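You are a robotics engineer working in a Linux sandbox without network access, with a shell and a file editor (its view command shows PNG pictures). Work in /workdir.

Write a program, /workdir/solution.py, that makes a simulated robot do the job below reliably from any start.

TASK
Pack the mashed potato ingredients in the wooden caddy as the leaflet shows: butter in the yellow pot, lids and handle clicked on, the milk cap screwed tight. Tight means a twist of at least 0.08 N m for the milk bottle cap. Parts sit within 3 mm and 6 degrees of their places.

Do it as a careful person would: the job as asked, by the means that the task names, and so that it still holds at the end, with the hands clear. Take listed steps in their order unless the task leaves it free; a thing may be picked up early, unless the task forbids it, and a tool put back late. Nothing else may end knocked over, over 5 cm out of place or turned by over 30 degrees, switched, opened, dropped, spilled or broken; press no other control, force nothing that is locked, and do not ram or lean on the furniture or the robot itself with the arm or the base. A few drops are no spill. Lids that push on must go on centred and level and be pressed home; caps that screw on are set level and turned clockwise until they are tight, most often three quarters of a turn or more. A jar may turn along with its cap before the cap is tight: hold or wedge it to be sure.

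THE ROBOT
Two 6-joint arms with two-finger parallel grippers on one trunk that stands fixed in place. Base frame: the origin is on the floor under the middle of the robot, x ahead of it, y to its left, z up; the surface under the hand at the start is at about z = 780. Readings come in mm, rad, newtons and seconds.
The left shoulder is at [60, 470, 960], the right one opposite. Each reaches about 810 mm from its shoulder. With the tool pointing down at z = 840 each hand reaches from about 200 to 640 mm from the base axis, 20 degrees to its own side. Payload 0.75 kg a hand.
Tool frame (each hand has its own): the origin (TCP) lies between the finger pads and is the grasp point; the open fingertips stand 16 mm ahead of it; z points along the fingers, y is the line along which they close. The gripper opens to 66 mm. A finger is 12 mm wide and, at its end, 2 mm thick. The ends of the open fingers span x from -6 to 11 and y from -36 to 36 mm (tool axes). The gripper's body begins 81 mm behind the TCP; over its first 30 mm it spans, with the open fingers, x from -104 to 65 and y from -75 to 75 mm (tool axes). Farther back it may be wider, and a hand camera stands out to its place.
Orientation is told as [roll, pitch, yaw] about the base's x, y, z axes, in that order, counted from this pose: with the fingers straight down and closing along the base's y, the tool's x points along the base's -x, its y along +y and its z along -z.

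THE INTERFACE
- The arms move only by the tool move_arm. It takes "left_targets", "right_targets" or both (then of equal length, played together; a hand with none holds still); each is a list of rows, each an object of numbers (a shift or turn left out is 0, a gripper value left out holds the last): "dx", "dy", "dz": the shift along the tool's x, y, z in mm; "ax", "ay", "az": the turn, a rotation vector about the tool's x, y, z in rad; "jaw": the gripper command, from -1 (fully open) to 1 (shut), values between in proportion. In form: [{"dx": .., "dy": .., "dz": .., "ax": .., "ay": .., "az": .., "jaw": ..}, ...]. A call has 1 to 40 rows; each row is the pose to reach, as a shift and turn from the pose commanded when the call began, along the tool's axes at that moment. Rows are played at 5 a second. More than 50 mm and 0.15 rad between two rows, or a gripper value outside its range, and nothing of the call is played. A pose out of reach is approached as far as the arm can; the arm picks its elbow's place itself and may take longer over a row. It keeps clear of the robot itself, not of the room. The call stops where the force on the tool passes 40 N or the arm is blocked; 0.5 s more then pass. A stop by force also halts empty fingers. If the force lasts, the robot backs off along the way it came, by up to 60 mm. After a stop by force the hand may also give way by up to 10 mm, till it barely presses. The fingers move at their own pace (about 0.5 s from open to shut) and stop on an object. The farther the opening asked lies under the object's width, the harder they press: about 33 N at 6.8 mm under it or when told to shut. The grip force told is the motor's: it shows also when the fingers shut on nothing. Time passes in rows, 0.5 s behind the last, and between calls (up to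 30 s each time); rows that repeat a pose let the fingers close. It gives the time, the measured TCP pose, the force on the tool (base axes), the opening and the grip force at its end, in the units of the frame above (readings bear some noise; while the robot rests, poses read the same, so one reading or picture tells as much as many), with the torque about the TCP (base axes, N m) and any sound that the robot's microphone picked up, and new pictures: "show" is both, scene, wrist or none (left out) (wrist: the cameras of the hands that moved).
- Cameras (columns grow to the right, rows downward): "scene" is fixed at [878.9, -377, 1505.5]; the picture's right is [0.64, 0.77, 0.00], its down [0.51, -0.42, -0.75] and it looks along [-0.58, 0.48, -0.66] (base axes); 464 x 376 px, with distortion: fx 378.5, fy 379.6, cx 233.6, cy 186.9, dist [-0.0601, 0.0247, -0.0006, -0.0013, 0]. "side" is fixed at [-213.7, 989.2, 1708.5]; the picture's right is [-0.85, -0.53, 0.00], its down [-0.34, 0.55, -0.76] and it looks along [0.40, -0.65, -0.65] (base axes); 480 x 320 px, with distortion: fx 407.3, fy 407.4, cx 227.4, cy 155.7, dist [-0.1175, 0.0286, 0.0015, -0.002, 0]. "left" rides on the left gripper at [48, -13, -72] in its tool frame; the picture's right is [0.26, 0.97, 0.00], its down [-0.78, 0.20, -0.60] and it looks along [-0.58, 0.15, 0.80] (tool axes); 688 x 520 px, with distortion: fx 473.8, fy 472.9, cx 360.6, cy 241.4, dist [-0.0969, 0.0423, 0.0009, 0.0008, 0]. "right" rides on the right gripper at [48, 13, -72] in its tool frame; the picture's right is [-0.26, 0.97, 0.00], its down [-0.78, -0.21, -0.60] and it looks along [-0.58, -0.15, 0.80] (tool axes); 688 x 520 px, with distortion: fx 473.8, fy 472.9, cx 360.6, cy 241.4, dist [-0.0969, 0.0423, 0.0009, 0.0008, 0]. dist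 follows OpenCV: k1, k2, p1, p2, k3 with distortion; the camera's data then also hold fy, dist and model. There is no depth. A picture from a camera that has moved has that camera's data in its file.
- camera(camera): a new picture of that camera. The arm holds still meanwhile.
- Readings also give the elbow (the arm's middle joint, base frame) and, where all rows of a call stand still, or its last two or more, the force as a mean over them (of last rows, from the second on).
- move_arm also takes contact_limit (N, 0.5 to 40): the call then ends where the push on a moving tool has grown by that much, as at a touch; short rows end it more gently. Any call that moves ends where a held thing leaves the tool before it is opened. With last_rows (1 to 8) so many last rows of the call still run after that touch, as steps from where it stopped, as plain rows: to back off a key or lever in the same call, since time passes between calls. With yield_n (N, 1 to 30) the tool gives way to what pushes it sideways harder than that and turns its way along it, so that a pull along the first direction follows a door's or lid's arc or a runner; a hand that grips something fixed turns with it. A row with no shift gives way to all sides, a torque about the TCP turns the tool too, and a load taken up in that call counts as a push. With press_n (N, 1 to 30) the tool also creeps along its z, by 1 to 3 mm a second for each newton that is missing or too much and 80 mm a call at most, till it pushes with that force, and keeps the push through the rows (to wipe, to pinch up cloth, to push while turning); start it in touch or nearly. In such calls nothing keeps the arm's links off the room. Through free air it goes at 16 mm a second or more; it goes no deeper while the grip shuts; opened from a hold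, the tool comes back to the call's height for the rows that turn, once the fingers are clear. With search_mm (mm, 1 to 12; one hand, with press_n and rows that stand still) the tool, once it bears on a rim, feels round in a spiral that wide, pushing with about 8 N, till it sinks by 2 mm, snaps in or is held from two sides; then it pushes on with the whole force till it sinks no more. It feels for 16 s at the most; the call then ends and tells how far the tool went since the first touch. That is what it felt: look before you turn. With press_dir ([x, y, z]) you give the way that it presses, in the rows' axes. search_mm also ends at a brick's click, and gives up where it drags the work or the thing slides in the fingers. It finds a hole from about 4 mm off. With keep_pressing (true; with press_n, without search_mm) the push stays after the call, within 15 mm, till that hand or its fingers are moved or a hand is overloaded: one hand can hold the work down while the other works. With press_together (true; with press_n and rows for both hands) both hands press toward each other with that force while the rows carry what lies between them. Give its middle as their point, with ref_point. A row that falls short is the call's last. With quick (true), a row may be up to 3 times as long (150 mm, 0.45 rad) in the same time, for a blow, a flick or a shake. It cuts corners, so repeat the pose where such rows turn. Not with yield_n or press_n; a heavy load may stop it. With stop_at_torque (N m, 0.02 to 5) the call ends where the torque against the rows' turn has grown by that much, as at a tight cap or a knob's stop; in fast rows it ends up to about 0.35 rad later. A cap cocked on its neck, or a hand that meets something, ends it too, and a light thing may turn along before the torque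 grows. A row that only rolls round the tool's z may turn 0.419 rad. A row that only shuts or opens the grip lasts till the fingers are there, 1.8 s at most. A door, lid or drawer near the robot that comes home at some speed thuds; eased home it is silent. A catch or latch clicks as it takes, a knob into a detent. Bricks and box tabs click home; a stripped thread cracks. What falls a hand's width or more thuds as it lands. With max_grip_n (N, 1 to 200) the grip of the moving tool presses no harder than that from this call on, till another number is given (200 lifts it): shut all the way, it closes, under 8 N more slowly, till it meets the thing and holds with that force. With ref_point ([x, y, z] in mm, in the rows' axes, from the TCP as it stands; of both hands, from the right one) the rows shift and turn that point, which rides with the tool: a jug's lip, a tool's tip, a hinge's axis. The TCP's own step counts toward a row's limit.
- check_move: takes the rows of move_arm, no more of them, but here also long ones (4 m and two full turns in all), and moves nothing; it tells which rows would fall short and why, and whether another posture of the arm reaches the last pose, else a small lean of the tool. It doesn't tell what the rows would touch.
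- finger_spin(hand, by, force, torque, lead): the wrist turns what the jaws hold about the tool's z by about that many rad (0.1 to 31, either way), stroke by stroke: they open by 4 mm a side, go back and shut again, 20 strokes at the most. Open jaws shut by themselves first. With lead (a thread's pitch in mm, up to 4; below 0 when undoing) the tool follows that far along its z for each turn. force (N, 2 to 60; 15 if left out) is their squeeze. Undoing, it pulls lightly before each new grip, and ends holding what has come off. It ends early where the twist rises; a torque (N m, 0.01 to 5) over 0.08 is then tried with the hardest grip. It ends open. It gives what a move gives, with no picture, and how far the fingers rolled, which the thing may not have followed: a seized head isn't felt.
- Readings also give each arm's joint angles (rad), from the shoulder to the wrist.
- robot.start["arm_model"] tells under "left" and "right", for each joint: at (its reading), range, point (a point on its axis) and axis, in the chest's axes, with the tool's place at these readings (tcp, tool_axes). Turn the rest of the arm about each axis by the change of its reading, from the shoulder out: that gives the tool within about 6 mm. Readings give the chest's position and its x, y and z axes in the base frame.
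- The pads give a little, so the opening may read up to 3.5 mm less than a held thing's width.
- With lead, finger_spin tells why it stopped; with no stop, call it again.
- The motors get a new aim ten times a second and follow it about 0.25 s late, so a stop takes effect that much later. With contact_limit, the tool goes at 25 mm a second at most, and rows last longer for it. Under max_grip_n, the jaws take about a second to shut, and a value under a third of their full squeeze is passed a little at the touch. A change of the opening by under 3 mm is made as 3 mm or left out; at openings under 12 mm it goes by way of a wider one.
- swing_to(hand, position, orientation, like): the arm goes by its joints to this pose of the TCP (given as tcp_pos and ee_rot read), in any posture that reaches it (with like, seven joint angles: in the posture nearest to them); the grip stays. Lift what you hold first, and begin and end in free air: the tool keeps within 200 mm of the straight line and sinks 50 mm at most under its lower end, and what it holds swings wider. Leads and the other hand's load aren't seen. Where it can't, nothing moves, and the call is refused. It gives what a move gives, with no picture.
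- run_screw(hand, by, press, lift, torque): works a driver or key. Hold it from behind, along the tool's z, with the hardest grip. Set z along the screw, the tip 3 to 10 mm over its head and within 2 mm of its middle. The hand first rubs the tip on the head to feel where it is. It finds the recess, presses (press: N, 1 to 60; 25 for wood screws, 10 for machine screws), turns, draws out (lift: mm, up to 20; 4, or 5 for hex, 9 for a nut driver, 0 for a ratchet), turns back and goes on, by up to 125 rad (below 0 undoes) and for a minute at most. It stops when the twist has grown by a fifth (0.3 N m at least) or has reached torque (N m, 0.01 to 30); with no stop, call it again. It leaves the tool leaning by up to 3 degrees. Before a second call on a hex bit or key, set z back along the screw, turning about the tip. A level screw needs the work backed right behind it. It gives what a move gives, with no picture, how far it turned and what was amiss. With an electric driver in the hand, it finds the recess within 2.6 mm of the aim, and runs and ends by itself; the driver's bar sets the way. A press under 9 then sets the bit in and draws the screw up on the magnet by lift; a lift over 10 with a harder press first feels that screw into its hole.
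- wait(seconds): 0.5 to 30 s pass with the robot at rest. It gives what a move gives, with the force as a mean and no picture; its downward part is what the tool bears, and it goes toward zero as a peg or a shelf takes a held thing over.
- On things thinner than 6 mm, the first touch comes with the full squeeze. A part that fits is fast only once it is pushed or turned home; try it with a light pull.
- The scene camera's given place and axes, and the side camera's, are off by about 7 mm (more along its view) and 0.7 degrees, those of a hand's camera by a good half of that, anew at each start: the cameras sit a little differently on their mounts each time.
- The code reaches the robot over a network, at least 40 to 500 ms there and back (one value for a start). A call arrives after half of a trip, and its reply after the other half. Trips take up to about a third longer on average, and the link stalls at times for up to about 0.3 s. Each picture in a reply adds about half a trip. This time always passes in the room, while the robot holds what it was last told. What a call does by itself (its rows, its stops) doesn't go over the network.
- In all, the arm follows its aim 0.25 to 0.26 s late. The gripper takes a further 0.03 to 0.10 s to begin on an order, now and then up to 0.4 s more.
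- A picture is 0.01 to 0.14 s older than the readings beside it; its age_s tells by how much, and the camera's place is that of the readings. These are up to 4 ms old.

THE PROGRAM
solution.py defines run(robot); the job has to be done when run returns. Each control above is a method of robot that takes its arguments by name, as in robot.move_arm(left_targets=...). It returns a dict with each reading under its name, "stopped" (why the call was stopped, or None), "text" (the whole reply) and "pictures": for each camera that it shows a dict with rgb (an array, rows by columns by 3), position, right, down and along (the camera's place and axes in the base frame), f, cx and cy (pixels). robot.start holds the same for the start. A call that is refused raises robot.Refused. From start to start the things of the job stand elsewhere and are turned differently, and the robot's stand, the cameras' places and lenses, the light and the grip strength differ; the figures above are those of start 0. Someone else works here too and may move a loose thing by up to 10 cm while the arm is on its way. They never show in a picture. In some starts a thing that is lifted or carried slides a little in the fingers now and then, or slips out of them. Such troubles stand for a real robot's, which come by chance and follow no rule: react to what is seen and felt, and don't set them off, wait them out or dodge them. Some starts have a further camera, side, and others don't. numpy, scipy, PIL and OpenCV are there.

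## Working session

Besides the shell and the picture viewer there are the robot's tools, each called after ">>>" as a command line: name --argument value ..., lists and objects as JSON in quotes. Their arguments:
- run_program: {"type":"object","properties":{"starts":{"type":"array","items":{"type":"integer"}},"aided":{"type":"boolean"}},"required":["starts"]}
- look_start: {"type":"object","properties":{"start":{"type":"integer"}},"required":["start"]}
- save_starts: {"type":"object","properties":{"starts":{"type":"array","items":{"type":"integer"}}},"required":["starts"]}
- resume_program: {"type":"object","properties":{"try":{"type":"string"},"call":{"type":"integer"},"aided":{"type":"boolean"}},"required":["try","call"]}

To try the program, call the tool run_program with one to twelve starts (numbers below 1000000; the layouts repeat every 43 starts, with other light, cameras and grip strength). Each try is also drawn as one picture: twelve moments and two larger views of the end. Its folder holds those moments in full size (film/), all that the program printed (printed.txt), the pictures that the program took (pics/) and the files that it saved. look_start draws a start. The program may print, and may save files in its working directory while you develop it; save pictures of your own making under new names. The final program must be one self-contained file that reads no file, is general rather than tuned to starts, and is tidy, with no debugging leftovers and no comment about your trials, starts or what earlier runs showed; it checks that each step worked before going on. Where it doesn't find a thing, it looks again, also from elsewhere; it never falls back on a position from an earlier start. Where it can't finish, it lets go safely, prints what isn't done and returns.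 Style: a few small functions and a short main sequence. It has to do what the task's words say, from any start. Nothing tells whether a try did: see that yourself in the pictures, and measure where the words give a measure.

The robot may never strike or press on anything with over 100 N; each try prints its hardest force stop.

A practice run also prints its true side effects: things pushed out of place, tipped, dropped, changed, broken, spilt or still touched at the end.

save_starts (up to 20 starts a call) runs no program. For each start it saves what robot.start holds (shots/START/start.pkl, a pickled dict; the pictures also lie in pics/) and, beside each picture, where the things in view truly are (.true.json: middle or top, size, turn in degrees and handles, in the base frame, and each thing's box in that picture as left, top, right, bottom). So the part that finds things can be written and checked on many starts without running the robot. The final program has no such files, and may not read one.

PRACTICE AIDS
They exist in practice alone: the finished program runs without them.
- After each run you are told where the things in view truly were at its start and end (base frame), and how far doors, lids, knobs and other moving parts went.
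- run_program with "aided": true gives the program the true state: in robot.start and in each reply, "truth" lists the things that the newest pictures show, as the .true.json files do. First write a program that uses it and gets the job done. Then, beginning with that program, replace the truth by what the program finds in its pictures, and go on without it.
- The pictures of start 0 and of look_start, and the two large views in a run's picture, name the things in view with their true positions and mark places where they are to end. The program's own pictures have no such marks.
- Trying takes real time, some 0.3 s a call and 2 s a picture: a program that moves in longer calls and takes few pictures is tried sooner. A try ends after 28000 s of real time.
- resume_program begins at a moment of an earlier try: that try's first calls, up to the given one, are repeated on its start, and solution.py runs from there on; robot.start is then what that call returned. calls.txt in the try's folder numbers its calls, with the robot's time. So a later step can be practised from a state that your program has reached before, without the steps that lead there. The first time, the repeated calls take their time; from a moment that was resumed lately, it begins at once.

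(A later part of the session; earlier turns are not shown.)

>>> run_program --starts '[1034,1037,1041,1042,1044,1045,1036,112,47,186,61,106]' --aided true

```text
start 1034: the program ran to its end; ended at 373 s after 116 calls; force stops 0; side effects: none; picture: runs/068_start1034/film.png
truly, at the start (base frame, mm): long divider middle [510.0, -180.0, 811.0], turned -90.0 degrees; short divider middle [465.0, -180.0, 811.0], turned -90.0 degrees; short divider middle [420.0, -180.0, 811.0], turned -90.0 degrees; garlic pot middle [315.0, 499.0, 820.0], turned -2.0 degrees; celery leaves pot middle [303.0, 390.0, 820.0], turned -90.0 degrees; cream cheese pot middle [303.0, 305.0, 820.0], turned -90.0 degrees; butter pot middle [393.0, 475.0, 820.0], turned -90.0 degrees; butter cube middle [393.0, 390.0, 804.0], turned -78.0 degrees; small milk bottle middle [313.0, -95.0, 837.0], turned -90.0 degrees; salt shaker middle [358.0, -220.0, 823.0], turned -90.0 degrees; pepper shaker middle [278.0, -337.0, 811.0], turned -5.0 degrees; purple pot lid middle [483.0, 390.0, 798.0], turned -90.0 degrees; green pot lid middle [393.0, 305.0, 798.0], turned -90.0 degrees; blue pot lid middle [483.0, 475.0, 798.0], turned -90.0 degrees; yellow pot lid middle [483.0, 305.0, 798.0], turned -90.0 degrees; milk bottle cap middle [298.0, -165.0, 799.0], turned -90.0 degrees
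truly, at the end (base frame, mm): long divider middle [510.0, -180.0, 811.0], turned -90.0 degrees; short divider middle [465.0, -180.0, 811.0], turned -90.0 degrees; short divider middle [420.0, -180.0, 811.0], turned -90.0 degrees; garlic pot middle [315.0, 499.0, 820.0], turned -2.0 degrees; celery leaves pot middle [303.0, 390.0, 820.0], turned -90.0 degrees; cream cheese pot middle [303.0, 305.0, 820.0], turned -90.0 degrees; butter pot middle [405.0, 99.0, 826.0], turned 174.0 degrees; butter cube middle [404.0, 97.0, 826.0], turned 179.0 degrees; small milk bottle middle [313.0, -95.0, 837.0], turned -90.0 degrees; salt shaker middle [358.0, -220.0, 823.0], turned -90.0 degrees; pepper shaker middle [278.0, -337.0, 811.0], turned -5.0 degrees; purple pot lid middle [483.0, 390.0, 798.0], turned -90.0 degrees; green pot lid middle [393.0, 305.0, 798.0], turned -90.0 degrees; blue pot lid middle [483.0, 475.0, 798.0], turned -90.0 degrees; yellow pot lid middle [483.0, 305.0, 798.0], turned -90.0 degrees; milk bottle cap middle [298.0, -165.0, 799.0], turned -90.0 degrees
The caddy has its butter.
wall 818 waited 371 cpu 97 MB 306 calls 116

start 1037: the program ran to its end; ended at 360 s after 118 calls; force stops 0; side effects: none; picture: runs/068_start1037/film.png
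truly, at the start (base frame, mm): long divider middle [560.0, -330.0, 811.0], turned -90.0 degrees; short divider middle [515.0, -330.0, 811.0], turned -90.0 degrees; short divider middle [470.0, -330.0, 811.0], turned -90.0 degrees; garlic pot middle [340.0, 390.0, 814.0], turned 25.0 degrees; celery leaves pot middle [353.0, 240.0, 820.0], turned -90.0 degrees; cream cheese pot middle [353.0, 155.0, 820.0], turned -90.0 degrees; butter pot middle [447.0, 332.0, 820.0], turned 90.0 degrees; butter cube middle [443.0, 240.0, 804.0], turned -78.0 degrees; small milk bottle middle [363.0, -245.0, 837.0], turned -90.0 degrees; salt shaker middle [449.0, -499.0, 811.0], turned 17.0 degrees; pepper shaker middle [464.0, -222.0, 823.0], turned -86.0 degrees; purple pot lid middle [533.0, 240.0, 798.0], turned -90.0 degrees; green pot lid middle [443.0, 155.0, 798.0], turned -90.0 degrees; blue pot lid middle [533.0, 325.0, 798.0], turned -90.0 degrees; yellow pot lid middle [533.0, 155.0, 798.0], turned -90.0 degrees; milk bottle cap middle [348.0, -315.0, 799.0], turned -90.0 degrees
truly, at the end (base frame, mm): long divider middle [560.0, -330.0, 811.0], turned -90.0 degrees; short divider middle [515.0, -330.0, 811.0], turned -90.0 degrees; short divider middle [470.0, -330.0, 811.0], turned -90.0 degrees; garlic pot middle [340.0, 390.0, 814.0], turned 25.0 degrees; celery leaves pot middle [353.0, 240.0, 820.0], turned -90.0 degrees; cream cheese pot middle [353.0, 155.0, 820.0], turned -90.0 degrees; butter pot middle [455.0, -48.0, 826.0], turned 108.0 degrees; butter cube middle [454.0, -46.0, 826.0], turned -45.0 degrees; small milk bottle middle [363.0, -245.0, 837.0], turned -90.0 degrees; salt shaker middle [449.0, -499.0, 811.0], turned 17.0 degrees; pepper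 shaker middle [464.0, -222.0, 823.0], turned -86.0 degrees; purple pot lid middle [533.0, 240.0, 798.0], turned -90.0 degrees; green pot lid middle [443.0, 155.0, 798.0], turned -90.0 degrees; blue pot lid middle [533.0, 325.0, 798.0], turned -90.0 degrees; yellow pot lid middle [533.0, 155.0, 798.0], turned -90.0 degrees; milk bottle cap middle [348.0, -315.0, 799.0], turned -90.0 degrees
The caddy has its butter.
wall 827 waited 356 cpu 106 MB 306 calls 118

start 1041: the program ran to its end; ended at 375 s after 120 calls; force stops 0; side effects: none; picture: runs/068_start1041/film.png
truly, at the start (base frame, mm): long divider middle [660.0, -230.0, 811.0], turned -90.0 degrees; short divider middle [615.0, -230.0, 811.0], turned -90.0 degrees; short divider middle [570.0, -230.0, 811.0], turned -90.0 degrees; garlic pot middle [453.0, 425.0, 820.0], turned -90.0 degrees; celery leaves pot middle [453.0, 340.0, 820.0], turned -90.0 degrees; cream cheese pot middle [453.0, 255.0, 820.0], turned -90.0 degrees; butter pot middle [521.0, 430.0, 820.0], turned -77.0 degrees; butter cube middle [543.0, 340.0, 804.0], turned -78.0 degrees; small milk bottle middle [463.0, -145.0, 837.0], turned -90.0 degrees; salt shaker middle [580.0, -399.0, 811.0], turned 92.0 degrees; pepper shaker middle [429.0, -414.0, 811.0], turned -175.0 degrees; purple pot lid middle [633.0, 340.0, 798.0], turned -90.0 degrees; green pot lid middle [543.0, 255.0, 798.0], turned -90.0 degrees; blue pot lid middle [606.0, 475.0, 797.0], turned 127.0 degrees; yellow pot lid middle [633.0, 255.0, 798.0], turned -90.0 degrees; milk bottle cap middle [448.0, -215.0, 799.0], turned -90.0 degrees
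truly, at the end (base frame, mm): long divider middle [660.0, -230.0, 811.0], turned -90.0 degrees; short divider middle [615.0, -230.0, 811.0], turned -90.0 degrees; short divider middle [570.0, -230.0, 811.0], turned -90.0 degrees; garlic pot middle [453.0, 425.0, 820.0], turned -90.0 degrees; celery leaves pot middle [453.0, 340.0, 820.0], turned -90.0 degrees; cream cheese pot middle [453.0, 255.0, 820.0], turned -90.0 degrees; butter pot middle [555.0, 51.0, 826.0], turned -156.0 degrees; butter cube middle [555.0, 54.0, 826.0], turned -44.0 degrees; small milk bottle middle [463.0, -145.0, 837.0], turned -90.0 degrees; salt shaker middle [580.0, -399.0, 811.0], turned 92.0 degrees; pepper shaker middle [429.0, -414.0, 811.0], turned -175.0 degrees; purple pot lid middle [633.0, 340.0, 798.0], turned -90.0 degrees; green pot lid middle [543.0, 255.0, 798.0], turned -90.0 degrees; blue pot lid middle [606.0, 475.0, 797.0], turned 127.0 degrees; yellow pot lid middle [633.0, 255.0, 798.0], turned -90.0 degrees; milk bottle cap middle [448.0, -215.0, 799.0], turned -90.0 degrees
The caddy has its butter.
wall 856 waited 362 cpu 118 MB 308 calls 120

start 1042: the program ran to its end; ended at 394 s after 119 calls; force stops 0; side effects: none; picture: runs/068_start1042/film.png
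truly, at the start (base frame, mm): long divider middle [510.0, -280.0, 811.0], turned -90.0 degrees; short divider middle [465.0, -280.0, 811.0], turned -90.0 degrees; short divider middle [420.0, -280.0, 811.0], turned -90.0 degrees; garlic pot middle [308.0, 395.0, 820.0], turned 153.0 degrees; celery leaves pot middle [303.0, 290.0, 820.0], turned -90.0 degrees; cream cheese pot middle [303.0, 205.0, 820.0], turned -90.0 degrees; butter pot middle [403.0, 373.0, 820.0], turned 67.0 degrees; butter cube middle [393.0, 290.0, 804.0], turned -78.0 degrees; small milk bottle middle [313.0, -195.0, 837.0], turned -90.0 degrees; salt shaker middle [349.0, -466.0, 811.0], turned 82.0 degrees; pepper shaker middle [415.0, -466.0, 794.0], turned 0.0 degrees; purple pot lid middle [483.0, 290.0, 798.0], turned -90.0 degrees; green pot lid middle [393.0, 205.0, 798.0], turned -90.0 degrees; blue pot lid middle [483.0, 375.0, 798.0], turned -90.0 degrees; yellow pot lid middle [483.0, 205.0, 798.0], turned -90.0 degrees; milk bottle cap middle [298.0, -265.0, 799.0], turned -90.0 degrees
truly, at the end (base frame, mm): long divider middle [510.0, -280.0, 811.0], turned -90.0 degrees; short divider middle [465.0, -280.0, 811.0], turned -90.0 degrees; short divider middle [420.0, -280.0, 811.0], turned -90.0 degrees; garlic pot middle [308.0, 395.0, 820.0], turned 153.0 degrees; celery leaves pot middle [303.0, 290.0, 820.0], turned -90.0 degrees; cream cheese pot middle [303.0, 205.0, 820.0], turned -90.0 degrees; butter pot middle [406.0, 0.0, 826.0], turned 32.0 degrees; butter cube middle [406.0, 1.0, 826.0], turned -134.0 degrees; small milk bottle middle [313.0, -195.0, 837.0], turned -90.0 degrees; salt shaker middle [349.0, -466.0, 811.0], turned 82.0 degrees; pepper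 shaker middle [415.0, -466.0, 794.0], turned 0.0 degrees; purple pot lid middle [483.0, 290.0, 798.0], turned -90.0 degrees; green pot lid middle [393.0, 205.0, 798.0], turned -90.0 degrees; blue pot lid middle [483.0, 375.0, 798.0], turned -90.0 degrees; yellow pot lid middle [483.0, 205.0, 798.0], turned -90.0 degrees; milk bottle cap middle [298.0, -265.0, 799.0], turned -90.0 degrees
The caddy has its butter.
wall 810 waited 387 cpu 104 MB 309 calls 119

start 1044: the program ran to its end; ended at 373 s after 113 calls; force stops 0; side effects: none; picture: runs/068_start1044/film.png
truly, at the start (base frame, mm): long divider middle [510.0, -230.0, 811.0], turned -90.0 degrees; short divider middle [465.0, -230.0, 811.0], turned -90.0 degrees; short divider middle [420.0, -230.0, 811.0], turned -90.0 degrees; garlic pot middle [286.0, 422.0, 820.0], turned -9.0 degrees; celery leaves pot middle [303.0, 340.0, 820.0], turned -90.0 degrees; cream cheese pot middle [303.0, 255.0, 820.0], turned -90.0 degrees; butter pot middle [385.0, 415.0, 820.0], turned -55.0 degrees; butter cube middle [393.0, 340.0, 804.0], turned -78.0 degrees; small milk bottle middle [313.0, -145.0, 837.0], turned -90.0 degrees; salt shaker middle [358.0, -270.0, 823.0], turned -90.0 degrees; pepper shaker middle [322.0, -410.0, 811.0], turned 14.0 degrees; purple pot lid middle [483.0, 340.0, 798.0], turned -90.0 degrees; green pot lid middle [393.0, 255.0, 798.0], turned -90.0 degrees; blue pot lid middle [483.0, 466.0, 798.0], turned 101.0 degrees; yellow pot lid middle [483.0, 255.0, 798.0], turned -90.0 degrees; milk bottle cap middle [298.0, -215.0, 799.0], turned -90.0 degrees
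truly, at the end (base frame, mm): long divider middle [510.0, -230.0, 811.0], turned -90.0 degrees; short divider middle [465.0, -230.0, 811.0], turned -90.0 degrees; short divider middle [420.0, -230.0, 811.0], turned -90.0 degrees; garlic pot middle [286.0, 422.0, 820.0], turned -9.0 degrees; celery leaves pot middle [303.0, 340.0, 820.0], turned -90.0 degrees; cream cheese pot middle [303.0, 255.0, 820.0], turned -90.0 degrees; butter pot middle [405.0, 49.0, 826.0], turned -127.0 degrees; butter cube middle [404.0, 50.0, 826.0], turned -180.0 degrees; small milk bottle middle [313.0, -145.0, 837.0], turned -90.0 degrees; salt shaker middle [358.0, -270.0, 823.0], turned -90.0 degrees; pepper shaker middle [322.0, -410.0, 811.0], turned 14.0 degrees; purple pot lid middle [483.0, 340.0, 798.0], turned -90.0 degrees; green pot lid middle [393.0, 255.0, 798.0], turned -90.0 degrees; blue pot lid middle [483.0, 466.0, 798.0], turned 101.0 degrees; yellow pot lid middle [483.0, 255.0, 798.0], turned -90.0 degrees; milk bottle cap middle [298.0, -215.0, 799.0], turned -90.0 degrees
The caddy has its butter.
wall 763 waited 356 cpu 94 MB 307 calls 113

start 1045: the program ran to its end; ended at 422 s after 139 calls; force stops 0; side effects: none; picture: runs/068_start1045/film.png
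truly, at the start (base frame, mm): long divider middle [660.0, -380.0, 811.0], turned -90.0 degrees; short divider middle [615.0, -380.0, 811.0], turned -90.0 degrees; short divider middle [570.0, -380.0, 811.0], turned -90.0 degrees; garlic pot middle [469.0, 300.0, 820.0], turned 13.0 degrees; celery leaves pot middle [453.0, 190.0, 820.0], turned -90.0 degrees; cream cheese pot middle [453.0, 105.0, 820.0], turned -90.0 degrees; butter pot middle [559.0, 275.0, 820.0], turned -163.0 degrees; butter cube middle [543.0, 190.0, 804.0], turned -78.0 degrees; small milk bottle middle [463.0, -295.0, 837.0], turned -90.0 degrees; salt shaker middle [508.0, -420.0, 823.0], turned -90.0 degrees; pepper shaker middle [530.0, -562.0, 811.0], turned -125.0 degrees; purple pot lid middle [633.0, 190.0, 798.0], turned -90.0 degrees; green pot lid middle [543.0, 105.0, 798.0], turned -90.0 degrees; blue pot lid middle [633.0, 275.0, 798.0], turned -90.0 degrees; yellow pot lid middle [633.0, 105.0, 798.0], turned -90.0 degrees; milk bottle cap middle [465.0, -549.0, 787.0], turned -130.0 degrees
truly, at the end (base frame, mm): long divider middle [660.0, -380.0, 811.0], turned -90.0 degrees; short divider middle [615.0, -380.0, 811.0], turned -90.0 degrees; short divider middle [570.0, -380.0, 811.0], turned -90.0 degrees; garlic pot middle [469.0, 300.0, 820.0], turned 13.0 degrees; celery leaves pot middle [453.0, 190.0, 820.0], turned -90.0 degrees; cream cheese pot middle [453.0, 105.0, 820.0], turned -90.0 degrees; butter pot middle [555.0, -101.0, 826.0], turned -108.0 degrees; butter cube middle [556.0, -101.0, 826.0], turned -136.0 degrees; small milk bottle middle [463.0, -295.0, 837.0], turned -90.0 degrees; salt shaker middle [508.0, -420.0, 823.0], turned -90.0 degrees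; pepper shaker middle [530.0, -562.0, 811.0], turned -125.0 degrees; purple pot lid middle [633.0, 190.0, 798.0], turned -90.0 degrees; green pot lid middle [543.0, 105.0, 798.0], turned -90.0 degrees; blue pot lid middle [633.0, 275.0, 798.0], turned -90.0 degrees; yellow pot lid middle [633.0, 105.0, 798.0], turned -90.0 degrees; milk bottle cap middle [465.0, -549.0, 787.0], turned -130.0 degrees
The caddy has its butter.
wall 918 waited 424 cpu 118 MB 310 calls 139

start 1036: the program ran to its end; ended at 366 s after 109 calls; force stops 0; side effects: none; picture: runs/068_start1036/film.png
truly, at the start (base frame, mm): long divider middle [560.0, -330.0, 811.0], turned -90.0 degrees; short divider middle [515.0, -330.0, 811.0], turned -90.0 degrees; short divider middle [470.0, -330.0, 811.0], turned -90.0 degrees; garlic pot middle [328.0, 330.0, 820.0], turned -135.0 degrees; celery leaves pot middle [353.0, 240.0, 820.0], turned -90.0 degrees; cream cheese pot middle [353.0, 155.0, 820.0], turned -90.0 degrees; butter pot middle [444.0, 390.0, 814.0], turned -27.0 degrees; butter cube middle [443.0, 240.0, 804.0], turned -78.0 degrees; small milk bottle middle [363.0, -245.0, 837.0], turned -90.0 degrees; salt shaker middle [408.0, -370.0, 823.0], turned -90.0 degrees; pepper shaker middle [408.0, -432.0, 823.0], turned -90.0 degrees; purple pot lid middle [533.0, 240.0, 798.0], turned -90.0 degrees; green pot lid middle [443.0, 155.0, 798.0], turned -90.0 degrees; blue pot lid middle [444.0, 298.0, 798.0], turned -177.0 degrees; yellow pot lid middle [533.0, 155.0, 798.0], turned -90.0 degrees; milk bottle cap middle [345.0, -529.0, 787.0], turned -155.0 degrees
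truly, at the end (base frame, mm): long divider middle [560.0, -330.0, 811.0], turned -90.0 degrees; short divider middle [515.0, -330.0, 811.0], turned -90.0 degrees; short divider middle [470.0, -330.0, 811.0], turned -90.0 degrees; garlic pot middle [328.0, 330.0, 820.0], turned -135.0 degrees; celery leaves pot middle [353.0, 240.0, 820.0], turned -90.0 degrees; cream cheese pot middle [353.0, 155.0, 820.0], turned -90.0 degrees; butter pot middle [454.0, -49.0, 826.0], turned -163.0 degrees; butter cube middle [452.0, -48.0, 826.0], turned -59.0 degrees; small milk bottle middle [363.0, -245.0, 837.0], turned -90.0 degrees; salt shaker middle [408.0, -370.0, 823.0], turned -90.0 degrees; pepper shaker middle [408.0, -432.0, 823.0], turned -90.0 degrees; purple pot lid middle [533.0, 240.0, 798.0], turned -90.0 degrees; green pot lid middle [443.0, 155.0, 798.0], turned -90.0 degrees; blue pot lid middle [444.0, 298.0, 798.0], turned -178.0 degrees; yellow pot lid middle [533.0, 155.0, 798.0], turned -90.0 degrees; milk bottle cap middle [345.0, -529.0, 787.0], turned -155.0 degrees
The caddy has its butter.
wall 841 waited 355 cpu 120 MB 306 calls 109

start 112: the program ran to its end; ended at 390 s after 124 calls; force stops 0; side effects: none; picture: runs/068_start112/film.png
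truly, at the start (base frame, mm): long divider middle [610.0, -230.0, 811.0], turned -90.0 degrees; short divider middle [565.0, -230.0, 811.0], turned -90.0 degrees; short divider middle [520.0, -230.0, 811.0], turned -90.0 degrees; garlic pot middle [382.0, 451.0, 820.0], turned -144.0 degrees; celery leaves pot middle [403.0, 340.0, 820.0], turned -90.0 degrees; cream cheese pot middle [403.0, 255.0, 820.0], turned -90.0 degrees; butter pot middle [498.0, 446.0, 820.0], turned -75.0 degrees; butter cube middle [493.0, 340.0, 804.0], turned -78.0 degrees; small milk bottle middle [413.0, -145.0, 837.0], turned -90.0 degrees; salt shaker middle [458.0, -270.0, 823.0], turned -90.0 degrees; pepper shaker middle [458.0, -332.0, 823.0], turned -90.0 degrees; purple pot lid middle [583.0, 340.0, 798.0], turned -90.0 degrees; green pot lid middle [493.0, 255.0, 798.0], turned -90.0 degrees; blue pot lid middle [596.0, 479.0, 796.0], turned 163.0 degrees; yellow pot lid middle [583.0, 255.0, 798.0], turned -90.0 degrees; milk bottle cap middle [398.0, -215.0, 799.0], turned -90.0 degrees
truly, at the end (base frame, mm): long divider middle [610.0, -230.0, 811.0], turned -90.0 degrees; short divider middle [565.0, -230.0, 811.0], turned -90.0 degrees; short divider middle [520.0, -230.0, 811.0], turned -90.0 degrees; garlic pot middle [382.0, 451.0, 820.0], turned -144.0 degrees; celery leaves pot middle [403.0, 340.0, 820.0], turned -90.0 degrees; cream cheese pot middle [403.0, 255.0, 820.0], turned -90.0 degrees; butter pot middle [505.0, 51.0, 826.0], turned -118.0 degrees; butter cube middle [505.0, 52.0, 826.0], turned -134.0 degrees; small milk bottle middle [413.0, -145.0, 837.0], turned -90.0 degrees; salt shaker middle [458.0, -270.0, 823.0], turned -90.0 degrees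; pepper shaker middle [458.0, -332.0, 823.0], turned -90.0 degrees; purple pot lid middle [583.0, 340.0, 798.0], turned -90.0 degrees; green pot lid middle [493.0, 255.0, 798.0], turned -90.0 degrees; blue pot lid middle [596.0, 479.0, 796.0], turned 163.0 degrees; yellow pot lid middle [583.0, 255.0, 798.0], turned -90.0 degrees; milk bottle cap middle [398.0, -215.0, 799.0], turned -90.0 degrees
The caddy has its butter.
wall 876 waited 374 cpu 118 MB 305 calls 124

start 47: the program ran to its end; ended at 406 s after 120 calls; force stops 0; side effects: none; picture: runs/068_start47/film.png
truly, at the start (base frame, mm): long divider middle [560.0, -330.0, 811.0], turned -90.0 degrees; short divider middle [515.0, -330.0, 811.0], turned -90.0 degrees; short divider middle [470.0, -330.0, 811.0], turned -90.0 degrees; garlic pot middle [328.0, 330.0, 820.0], turned -135.0 degrees; celery leaves pot middle [353.0, 240.0, 820.0], turned -90.0 degrees; cream cheese pot middle [353.0, 155.0, 820.0], turned -90.0 degrees; butter pot middle [444.0, 390.0, 814.0], turned -27.0 degrees; butter cube middle [443.0, 240.0, 804.0], turned -78.0 degrees; small milk bottle middle [363.0, -245.0, 837.0], turned -90.0 degrees; salt shaker middle [408.0, -370.0, 823.0], turned -90.0 degrees; pepper shaker middle [408.0, -432.0, 823.0], turned -90.0 degrees; purple pot lid middle [533.0, 240.0, 798.0], turned -90.0 degrees; green pot lid middle [443.0, 155.0, 798.0], turned -90.0 degrees; blue pot lid middle [444.0, 298.0, 798.0], turned -177.0 degrees; yellow pot lid middle [533.0, 155.0, 798.0], turned -90.0 degrees; milk bottle cap middle [345.0, -529.0, 787.0], turned -155.0 degrees
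truly, at the end (base frame, mm): long divider middle [560.0, -330.0, 811.0], turned -90.0 degrees; short divider middle [515.0, -330.0, 811.0], turned -90.0 degrees; short divider middle [470.0, -330.0, 811.0], turned -90.0 degrees; garlic pot middle [328.0, 330.0, 820.0], turned -135.0 degrees; celery leaves pot middle [353.0, 240.0, 820.0], turned -90.0 degrees; cream cheese pot middle [353.0, 155.0, 820.0], turned -90.0 degrees; butter pot middle [454.0, -50.0, 826.0], turned -162.0 degrees; butter cube middle [453.0, -49.0, 826.0], turned -59.0 degrees; small milk bottle middle [363.0, -245.0, 837.0], turned -90.0 degrees; salt shaker middle [408.0, -370.0, 823.0], turned -90.0 degrees; pepper shaker middle [408.0, -432.0, 823.0], turned -90.0 degrees; purple pot lid middle [533.0, 240.0, 798.0], turned -90.0 degrees; green pot lid middle [443.0, 155.0, 798.0], turned -90.0 degrees; blue pot lid middle [444.0, 298.0, 798.0], turned -178.0 degrees; yellow pot lid middle [533.0, 155.0, 798.0], turned -90.0 degrees; milk bottle cap middle [345.0, -529.0, 787.0], turned -155.0 degrees
The caddy has its butter.
wall 897 waited 398 cpu 133 MB 303 calls 120

start 186: the program ran to its end; ended at 374 s after 113 calls; force stops 0; side effects: none; picture: runs/068_start186/film.png
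truly, at the start (base frame, mm): long divider middle [460.0, -330.0, 811.0], turned -90.0 degrees; short divider middle [415.0, -330.0, 811.0], turned -90.0 degrees; short divider middle [370.0, -330.0, 811.0], turned -90.0 degrees; garlic pot middle [253.0, 325.0, 820.0], turned -90.0 degrees; celery leaves pot middle [253.0, 240.0, 820.0], turned -90.0 degrees; cream cheese pot middle [253.0, 155.0, 820.0], turned -90.0 degrees; butter pot middle [355.0, 337.0, 820.0], turned -53.0 degrees; butter cube middle [343.0, 240.0, 804.0], turned -78.0 degrees; small milk bottle middle [263.0, -245.0, 837.0], turned -90.0 degrees; salt shaker middle [308.0, -370.0, 823.0], turned -90.0 degrees; pepper shaker middle [348.0, -512.0, 811.0], turned -116.0 degrees; purple pot lid middle [433.0, 240.0, 798.0], turned -90.0 degrees; green pot lid middle [343.0, 155.0, 798.0], turned -90.0 degrees; blue pot lid middle [433.0, 325.0, 798.0], turned -90.0 degrees; yellow pot lid middle [433.0, 155.0, 798.0], turned -90.0 degrees; milk bottle cap middle [271.0, -501.0, 787.0], turned 51.0 degrees
truly, at the end (base frame, mm): long divider middle [460.0, -330.0, 811.0], turned -90.0 degrees; short divider middle [415.0, -330.0, 811.0], turned -90.0 degrees; short divider middle [370.0, -330.0, 811.0], turned -90.0 degrees; garlic pot middle [253.0, 325.0, 820.0], turned -90.0 degrees; celery leaves pot middle [253.0, 240.0, 820.0], turned -90.0 degrees; cream cheese pot middle [253.0, 155.0, 820.0], turned -90.0 degrees; butter pot middle [355.0, -49.0, 826.0], turned -121.0 degrees; butter cube middle [356.0, -49.0, 826.0], turned -60.0 degrees; small milk bottle middle [263.0, -245.0, 837.0], turned -90.0 degrees; salt shaker middle [308.0, -370.0, 823.0], turned -90.0 degrees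; pepper shaker middle [348.0, -512.0, 811.0], turned -116.0 degrees; purple pot lid middle [433.0, 240.0, 798.0], turned -90.0 degrees; green pot lid middle [343.0, 155.0, 798.0], turned -90.0 degrees; blue pot lid middle [433.0, 325.0, 798.0], turned -90.0 degrees; yellow pot lid middle [433.0, 155.0, 798.0], turned -90.0 degrees; milk bottle cap middle [271.0, -501.0, 787.0], turned 51.0 degrees
The caddy has its butter.
wall 746 waited 368 cpu 83 MB 306 calls 113

start 61: the program ran to its end; ended at 349 s after 114 calls; force stops 0; side effects: none; picture: runs/068_start61/film.png
truly, at the start (base frame, mm): long divider middle [610.0, -230.0, 811.0], turned -90.0 degrees; short divider middle [565.0, -230.0, 811.0], turned -90.0 degrees; short divider middle [520.0, -230.0, 811.0], turned -90.0 degrees; garlic pot middle [387.0, 466.0, 820.0], turned 35.0 degrees; celery leaves pot middle [403.0, 340.0, 820.0], turned -90.0 degrees; cream cheese pot middle [403.0, 255.0, 820.0], turned -90.0 degrees; butter pot middle [479.0, 463.0, 820.0], turned -124.0 degrees; butter cube middle [493.0, 340.0, 804.0], turned -78.0 degrees; small milk bottle middle [413.0, -145.0, 837.0], turned -90.0 degrees; salt shaker middle [357.0, -9.0, 823.0], turned -103.0 degrees; pepper shaker middle [368.0, -421.0, 794.0], turned -179.0 degrees; purple pot lid middle [583.0, 340.0, 798.0], turned -90.0 degrees; green pot lid middle [493.0, 255.0, 798.0], turned -90.0 degrees; blue pot lid middle [572.0, 453.0, 798.0], turned 160.0 degrees; yellow pot lid middle [583.0, 255.0, 798.0], turned -90.0 degrees; milk bottle cap middle [398.0, -215.0, 799.0], turned -90.0 degrees
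truly, at the end (base frame, mm): long divider middle [610.0, -230.0, 811.0], turned -90.0 degrees; short divider middle [565.0, -230.0, 811.0], turned -90.0 degrees; short divider middle [520.0, -230.0, 811.0], turned -90.0 degrees; garlic pot middle [387.0, 466.0, 820.0], turned 35.0 degrees; celery leaves pot middle [403.0, 340.0, 820.0], turned -90.0 degrees; cream cheese pot middle [403.0, 255.0, 820.0], turned -90.0 degrees; butter pot middle [505.0, 51.0, 826.0], turned -146.0 degrees; butter cube middle [505.0, 51.0, 826.0], turned -134.0 degrees; small milk bottle middle [413.0, -145.0, 837.0], turned -90.0 degrees; salt shaker middle [357.0, -9.0, 823.0], turned -103.0 degrees; pepper shaker middle [368.0, -421.0, 794.0], turned -179.0 degrees; purple pot lid middle [583.0, 340.0, 798.0], turned -90.0 degrees; green pot lid middle [493.0, 255.0, 798.0], turned -90.0 degrees; blue pot lid middle [572.0, 453.0, 798.0], turned 160.0 degrees; yellow pot lid middle [583.0, 255.0, 798.0], turned -90.0 degrees; milk bottle cap middle [398.0, -215.0, 799.0], turned -90.0 degrees
The caddy has its butter.
wall 819 waited 356 cpu 116 MB 313 calls 114

start 106: the program ran to its end; ended at 369 s after 112 calls; force stops 0; side effects: none; picture: runs/068_start106/film.png
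truly, at the start (base frame, mm): long divider middle [510.0, -230.0, 811.0], turned -90.0 degrees; short divider middle [465.0, -230.0, 811.0], turned -90.0 degrees; short divider middle [420.0, -230.0, 811.0], turned -90.0 degrees; garlic pot middle [316.0, 518.0, 805.0], turned 180.0 degrees; celery leaves pot middle [303.0, 340.0, 820.0], turned -90.0 degrees; cream cheese pot middle [303.0, 255.0, 820.0], turned -90.0 degrees; butter pot middle [393.0, 425.0, 820.0], turned -90.0 degrees; butter cube middle [538.0, 209.0, 804.0], turned 88.0 degrees; small milk bottle middle [313.0, -145.0, 837.0], turned -90.0 degrees; salt shaker middle [262.0, -401.0, 811.0], turned -152.0 degrees; pepper shaker middle [325.0, -396.0, 811.0], turned 152.0 degrees; purple pot lid middle [483.0, 340.0, 798.0], turned -90.0 degrees; green pot lid middle [393.0, 255.0, 798.0], turned -90.0 degrees; blue pot lid middle [486.0, 465.0, 798.0], turned -26.0 degrees; yellow pot lid middle [483.0, 255.0, 798.0], turned -90.0 degrees; milk bottle cap middle [412.0, -119.0, 799.0], turned -82.0 degrees
truly, at the end (base frame, mm): long divider middle [510.0, -230.0, 811.0], turned -90.0 degrees; short divider middle [465.0, -230.0, 811.0], turned -90.0 degrees; short divider middle [420.0, -230.0, 811.0], turned -90.0 degrees; garlic pot middle [316.0, 518.0, 805.0], turned 180.0 degrees; celery leaves pot middle [303.0, 340.0, 820.0], turned -90.0 degrees; cream cheese pot middle [303.0, 255.0, 820.0], turned -90.0 degrees; butter pot middle [405.0, 49.0, 826.0], turned -170.0 degrees; butter cube middle [405.0, 50.0, 826.0], turned 105.0 degrees; small milk bottle middle [313.0, -145.0, 837.0], turned -90.0 degrees; salt shaker middle [262.0, -401.0, 811.0], turned -152.0 degrees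; pepper shaker middle [325.0, -396.0, 811.0], turned 152.0 degrees; purple pot lid middle [483.0, 340.0, 798.0], turned -90.0 degrees; green pot lid middle [393.0, 255.0, 798.0], turned -90.0 degrees; blue pot lid middle [486.0, 465.0, 798.0], turned -26.0 degrees; yellow pot lid middle [483.0, 255.0, 798.0], turned -90.0 degrees; milk bottle cap middle [412.0, -119.0, 799.0], turned -82.0 degrees
The caddy has its butter.
wall 784 waited 356 cpu 103 MB 308 calls 112
```

```bash
cd /workdir && ls && cat build.sh final.sh && wc -l src/*
```

```text
__pycache__
acc.py
acc2.py
an2.py
an3.py
ba.py
ba009.pkl
bb.py
be.py
bf.py
bg.py
bh.py
bi.pkl
bi.py
bi2.py
bi3.py
bi4.py
bq.py
bs.py
bu.py
build.sh
bv.py
bw.py
bz.py
ca.py
cad.py
cad0.pkl
cad1.pkl
cb.py
cc.pkl
cc.py
cc2.py
ck.py
cl.py
col.py
cov.py
cp.py
cq.py
cs.py
devlog.py
devtest.py
dv.py
e.py
e1.py
e2.py
e_.py
eng.py
explore.py
f1.py
f2.py
f3.py
f4.py
fi.py
final.sh
final_046.py
final_060.py
final_063.py
final_065.py
fing.pkl
fing.py
fing2.py
fl.py
fp.py
fr.py
hw.py
hw2.py
id.py
kerr.pkl
kerr.py
kfit.py
kin0.py
lastp.py
lg.sh
lib.py
loadlog.py
m1.py
m2.py
m3.py
mem.log
mont.py
mt.pkl
mt.py
mt2.py
mt3.py
nb.py
ob.py
off.py
p10.py
p11.py
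p12.py
p13.py
p14.py
p2.py
p3.py
p4.py
p5.py
p6.py
p7.py
p8.py
p9.py
pics
pl.py
plot.py
pm.py
q1.py
q2.py
q3.py
rc.py
rp.py
runs
s1.py
s2.py
seg.sh
shots
sl.py
sl2.pkl
sl2.py
sl3.py
sl4.py
sn.py
solution.py
sp.py
sp2.py
sp3.py
src
src_052
src_057
src_060
src_063
src_065
st.py
start0
t_a.py
t_b.py
t_c.py
t_d.py
t_e.py
t_f.py
t_f_old.py
t_g.py
t_h.py
t_i.py
t_id.py
t_j.py
t_k.py
t_p.py
t_survey.py
t_tmp.py
t_trim.py
tr.py
tri.py
v
z1.py
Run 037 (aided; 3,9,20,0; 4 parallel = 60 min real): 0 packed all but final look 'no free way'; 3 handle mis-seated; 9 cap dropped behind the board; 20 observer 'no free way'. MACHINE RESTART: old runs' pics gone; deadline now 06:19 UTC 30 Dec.
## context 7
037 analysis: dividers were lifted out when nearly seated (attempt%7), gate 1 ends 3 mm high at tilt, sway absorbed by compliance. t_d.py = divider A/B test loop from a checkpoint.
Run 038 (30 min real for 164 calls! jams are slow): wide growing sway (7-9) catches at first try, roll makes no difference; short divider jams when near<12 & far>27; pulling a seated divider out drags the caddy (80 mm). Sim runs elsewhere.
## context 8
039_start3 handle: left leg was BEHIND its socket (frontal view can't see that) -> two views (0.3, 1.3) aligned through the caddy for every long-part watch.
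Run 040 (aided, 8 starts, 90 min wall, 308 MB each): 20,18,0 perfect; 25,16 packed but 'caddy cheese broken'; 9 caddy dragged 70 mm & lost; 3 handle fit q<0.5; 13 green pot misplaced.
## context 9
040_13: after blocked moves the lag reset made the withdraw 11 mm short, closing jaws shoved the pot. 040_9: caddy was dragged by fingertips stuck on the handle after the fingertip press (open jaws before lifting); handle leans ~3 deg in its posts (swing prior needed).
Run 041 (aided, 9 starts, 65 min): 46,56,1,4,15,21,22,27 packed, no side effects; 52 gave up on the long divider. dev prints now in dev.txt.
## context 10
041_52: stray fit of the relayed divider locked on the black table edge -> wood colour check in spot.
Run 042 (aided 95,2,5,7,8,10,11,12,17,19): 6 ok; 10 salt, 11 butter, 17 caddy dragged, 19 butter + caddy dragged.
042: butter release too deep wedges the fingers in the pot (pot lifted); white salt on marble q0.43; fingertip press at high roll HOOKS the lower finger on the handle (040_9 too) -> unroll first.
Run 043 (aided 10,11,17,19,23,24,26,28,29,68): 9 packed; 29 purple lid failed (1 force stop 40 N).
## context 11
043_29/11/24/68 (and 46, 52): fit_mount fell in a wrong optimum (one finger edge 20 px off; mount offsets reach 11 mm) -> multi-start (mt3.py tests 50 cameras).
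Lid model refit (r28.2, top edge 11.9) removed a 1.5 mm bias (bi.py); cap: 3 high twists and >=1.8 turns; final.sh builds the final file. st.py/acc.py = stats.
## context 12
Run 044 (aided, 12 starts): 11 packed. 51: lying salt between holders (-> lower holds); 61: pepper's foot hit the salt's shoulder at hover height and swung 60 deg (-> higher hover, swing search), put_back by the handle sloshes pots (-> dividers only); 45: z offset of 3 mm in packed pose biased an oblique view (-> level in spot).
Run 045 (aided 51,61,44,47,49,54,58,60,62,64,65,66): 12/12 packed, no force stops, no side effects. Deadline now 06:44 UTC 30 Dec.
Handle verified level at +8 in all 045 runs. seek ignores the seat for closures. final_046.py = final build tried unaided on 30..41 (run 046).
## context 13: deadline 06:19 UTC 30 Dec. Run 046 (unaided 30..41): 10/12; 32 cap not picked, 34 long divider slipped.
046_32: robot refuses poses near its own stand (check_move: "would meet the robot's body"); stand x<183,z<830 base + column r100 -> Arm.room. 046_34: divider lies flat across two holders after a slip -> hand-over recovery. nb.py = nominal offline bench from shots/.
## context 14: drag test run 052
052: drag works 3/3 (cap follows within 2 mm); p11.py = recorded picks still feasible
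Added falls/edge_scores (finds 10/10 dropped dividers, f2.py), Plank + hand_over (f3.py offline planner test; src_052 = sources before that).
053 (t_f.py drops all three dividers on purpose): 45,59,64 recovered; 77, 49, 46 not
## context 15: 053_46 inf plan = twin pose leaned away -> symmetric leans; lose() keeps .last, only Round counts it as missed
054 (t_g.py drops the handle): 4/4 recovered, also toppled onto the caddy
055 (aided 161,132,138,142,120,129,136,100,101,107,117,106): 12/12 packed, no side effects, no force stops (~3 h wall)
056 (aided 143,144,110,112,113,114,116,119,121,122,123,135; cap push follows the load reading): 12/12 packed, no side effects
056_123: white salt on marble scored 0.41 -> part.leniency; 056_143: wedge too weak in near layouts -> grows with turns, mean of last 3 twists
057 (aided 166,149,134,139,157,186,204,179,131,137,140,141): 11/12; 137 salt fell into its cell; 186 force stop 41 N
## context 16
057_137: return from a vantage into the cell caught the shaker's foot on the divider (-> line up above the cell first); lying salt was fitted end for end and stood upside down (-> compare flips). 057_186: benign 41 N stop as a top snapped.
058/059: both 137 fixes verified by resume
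#!/bin/bash
# dev build: the helpers and the test are read from files of their own
cd /workdir
cat src/*.py > lib.py
cp lib.py solution.py
cat devlog.py "$@" > devtest.py
echo "exec(open('/workdir/devtest.py').read())" >> solution.py
python3 -m py_compile solution.py devtest.py && wc -l solution.py
#!/bin/bash
# builds the final solution.py (no dev lines) and lists names that are used only once
cd /workdir
cat src/*.py | grep -v '# dev$' > ${1:-solution.py}
python3 - ${1:-solution.py} <<'PY'
import ast,sys,re,collections,builtins
src=open(sys.argv[1]).read(); t=ast.parse(src)
load=collections.Counter(); store=set()
for n in ast.walk(t):
    if isinstance(n,ast.Name): (load.update([n.id]) if isinstance(n.ctx,ast.Load) else store.add(n.id))
    elif isinstance(n,ast.Attribute): (load.update([n.attr]) if isinstance(n.ctx,ast.Load) else store.add(n.attr))
    elif isinstance(n,(ast.FunctionDef,ast.ClassDef)): store.add(n.name)
    elif isinstance(n,ast.alias): store.add(n.asname or n.name)
    elif isinstance(n,ast.arg): store.add(n.arg)
    elif isinstance(n,ast.ExceptHandler) and n.name: store.add(n.name)
print('unused',sorted(s for s in store if not load[s] and not s.startswith('_')))
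print('undefined',sorted({n.id for n in ast.walk(t) if isinstance(n,ast.Name)}-store-set(dir(builtins))))
L=src.split('\n'); print(len(L),'lines, longest',max(map(len,L)))
F=sorted(((n.end_lineno-n.lineno+1,n.name) for n in ast.walk(t) if isinstance(n,ast.FunctionDef)),reverse=True); print(len(F),F[:5])
PY
   248 src/a_geom.py
   261 src/b_model.py
   200 src/c_view.py
   222 src/d_arm.py
   206 src/e_find.py
   174 src/f_move.py
    60 src/g_survey.py
    95 src/h_grip.py
   239 src/i_carry.py
   212 src/j_fit.py
   179 src/k_pack.py
  2096 total
```

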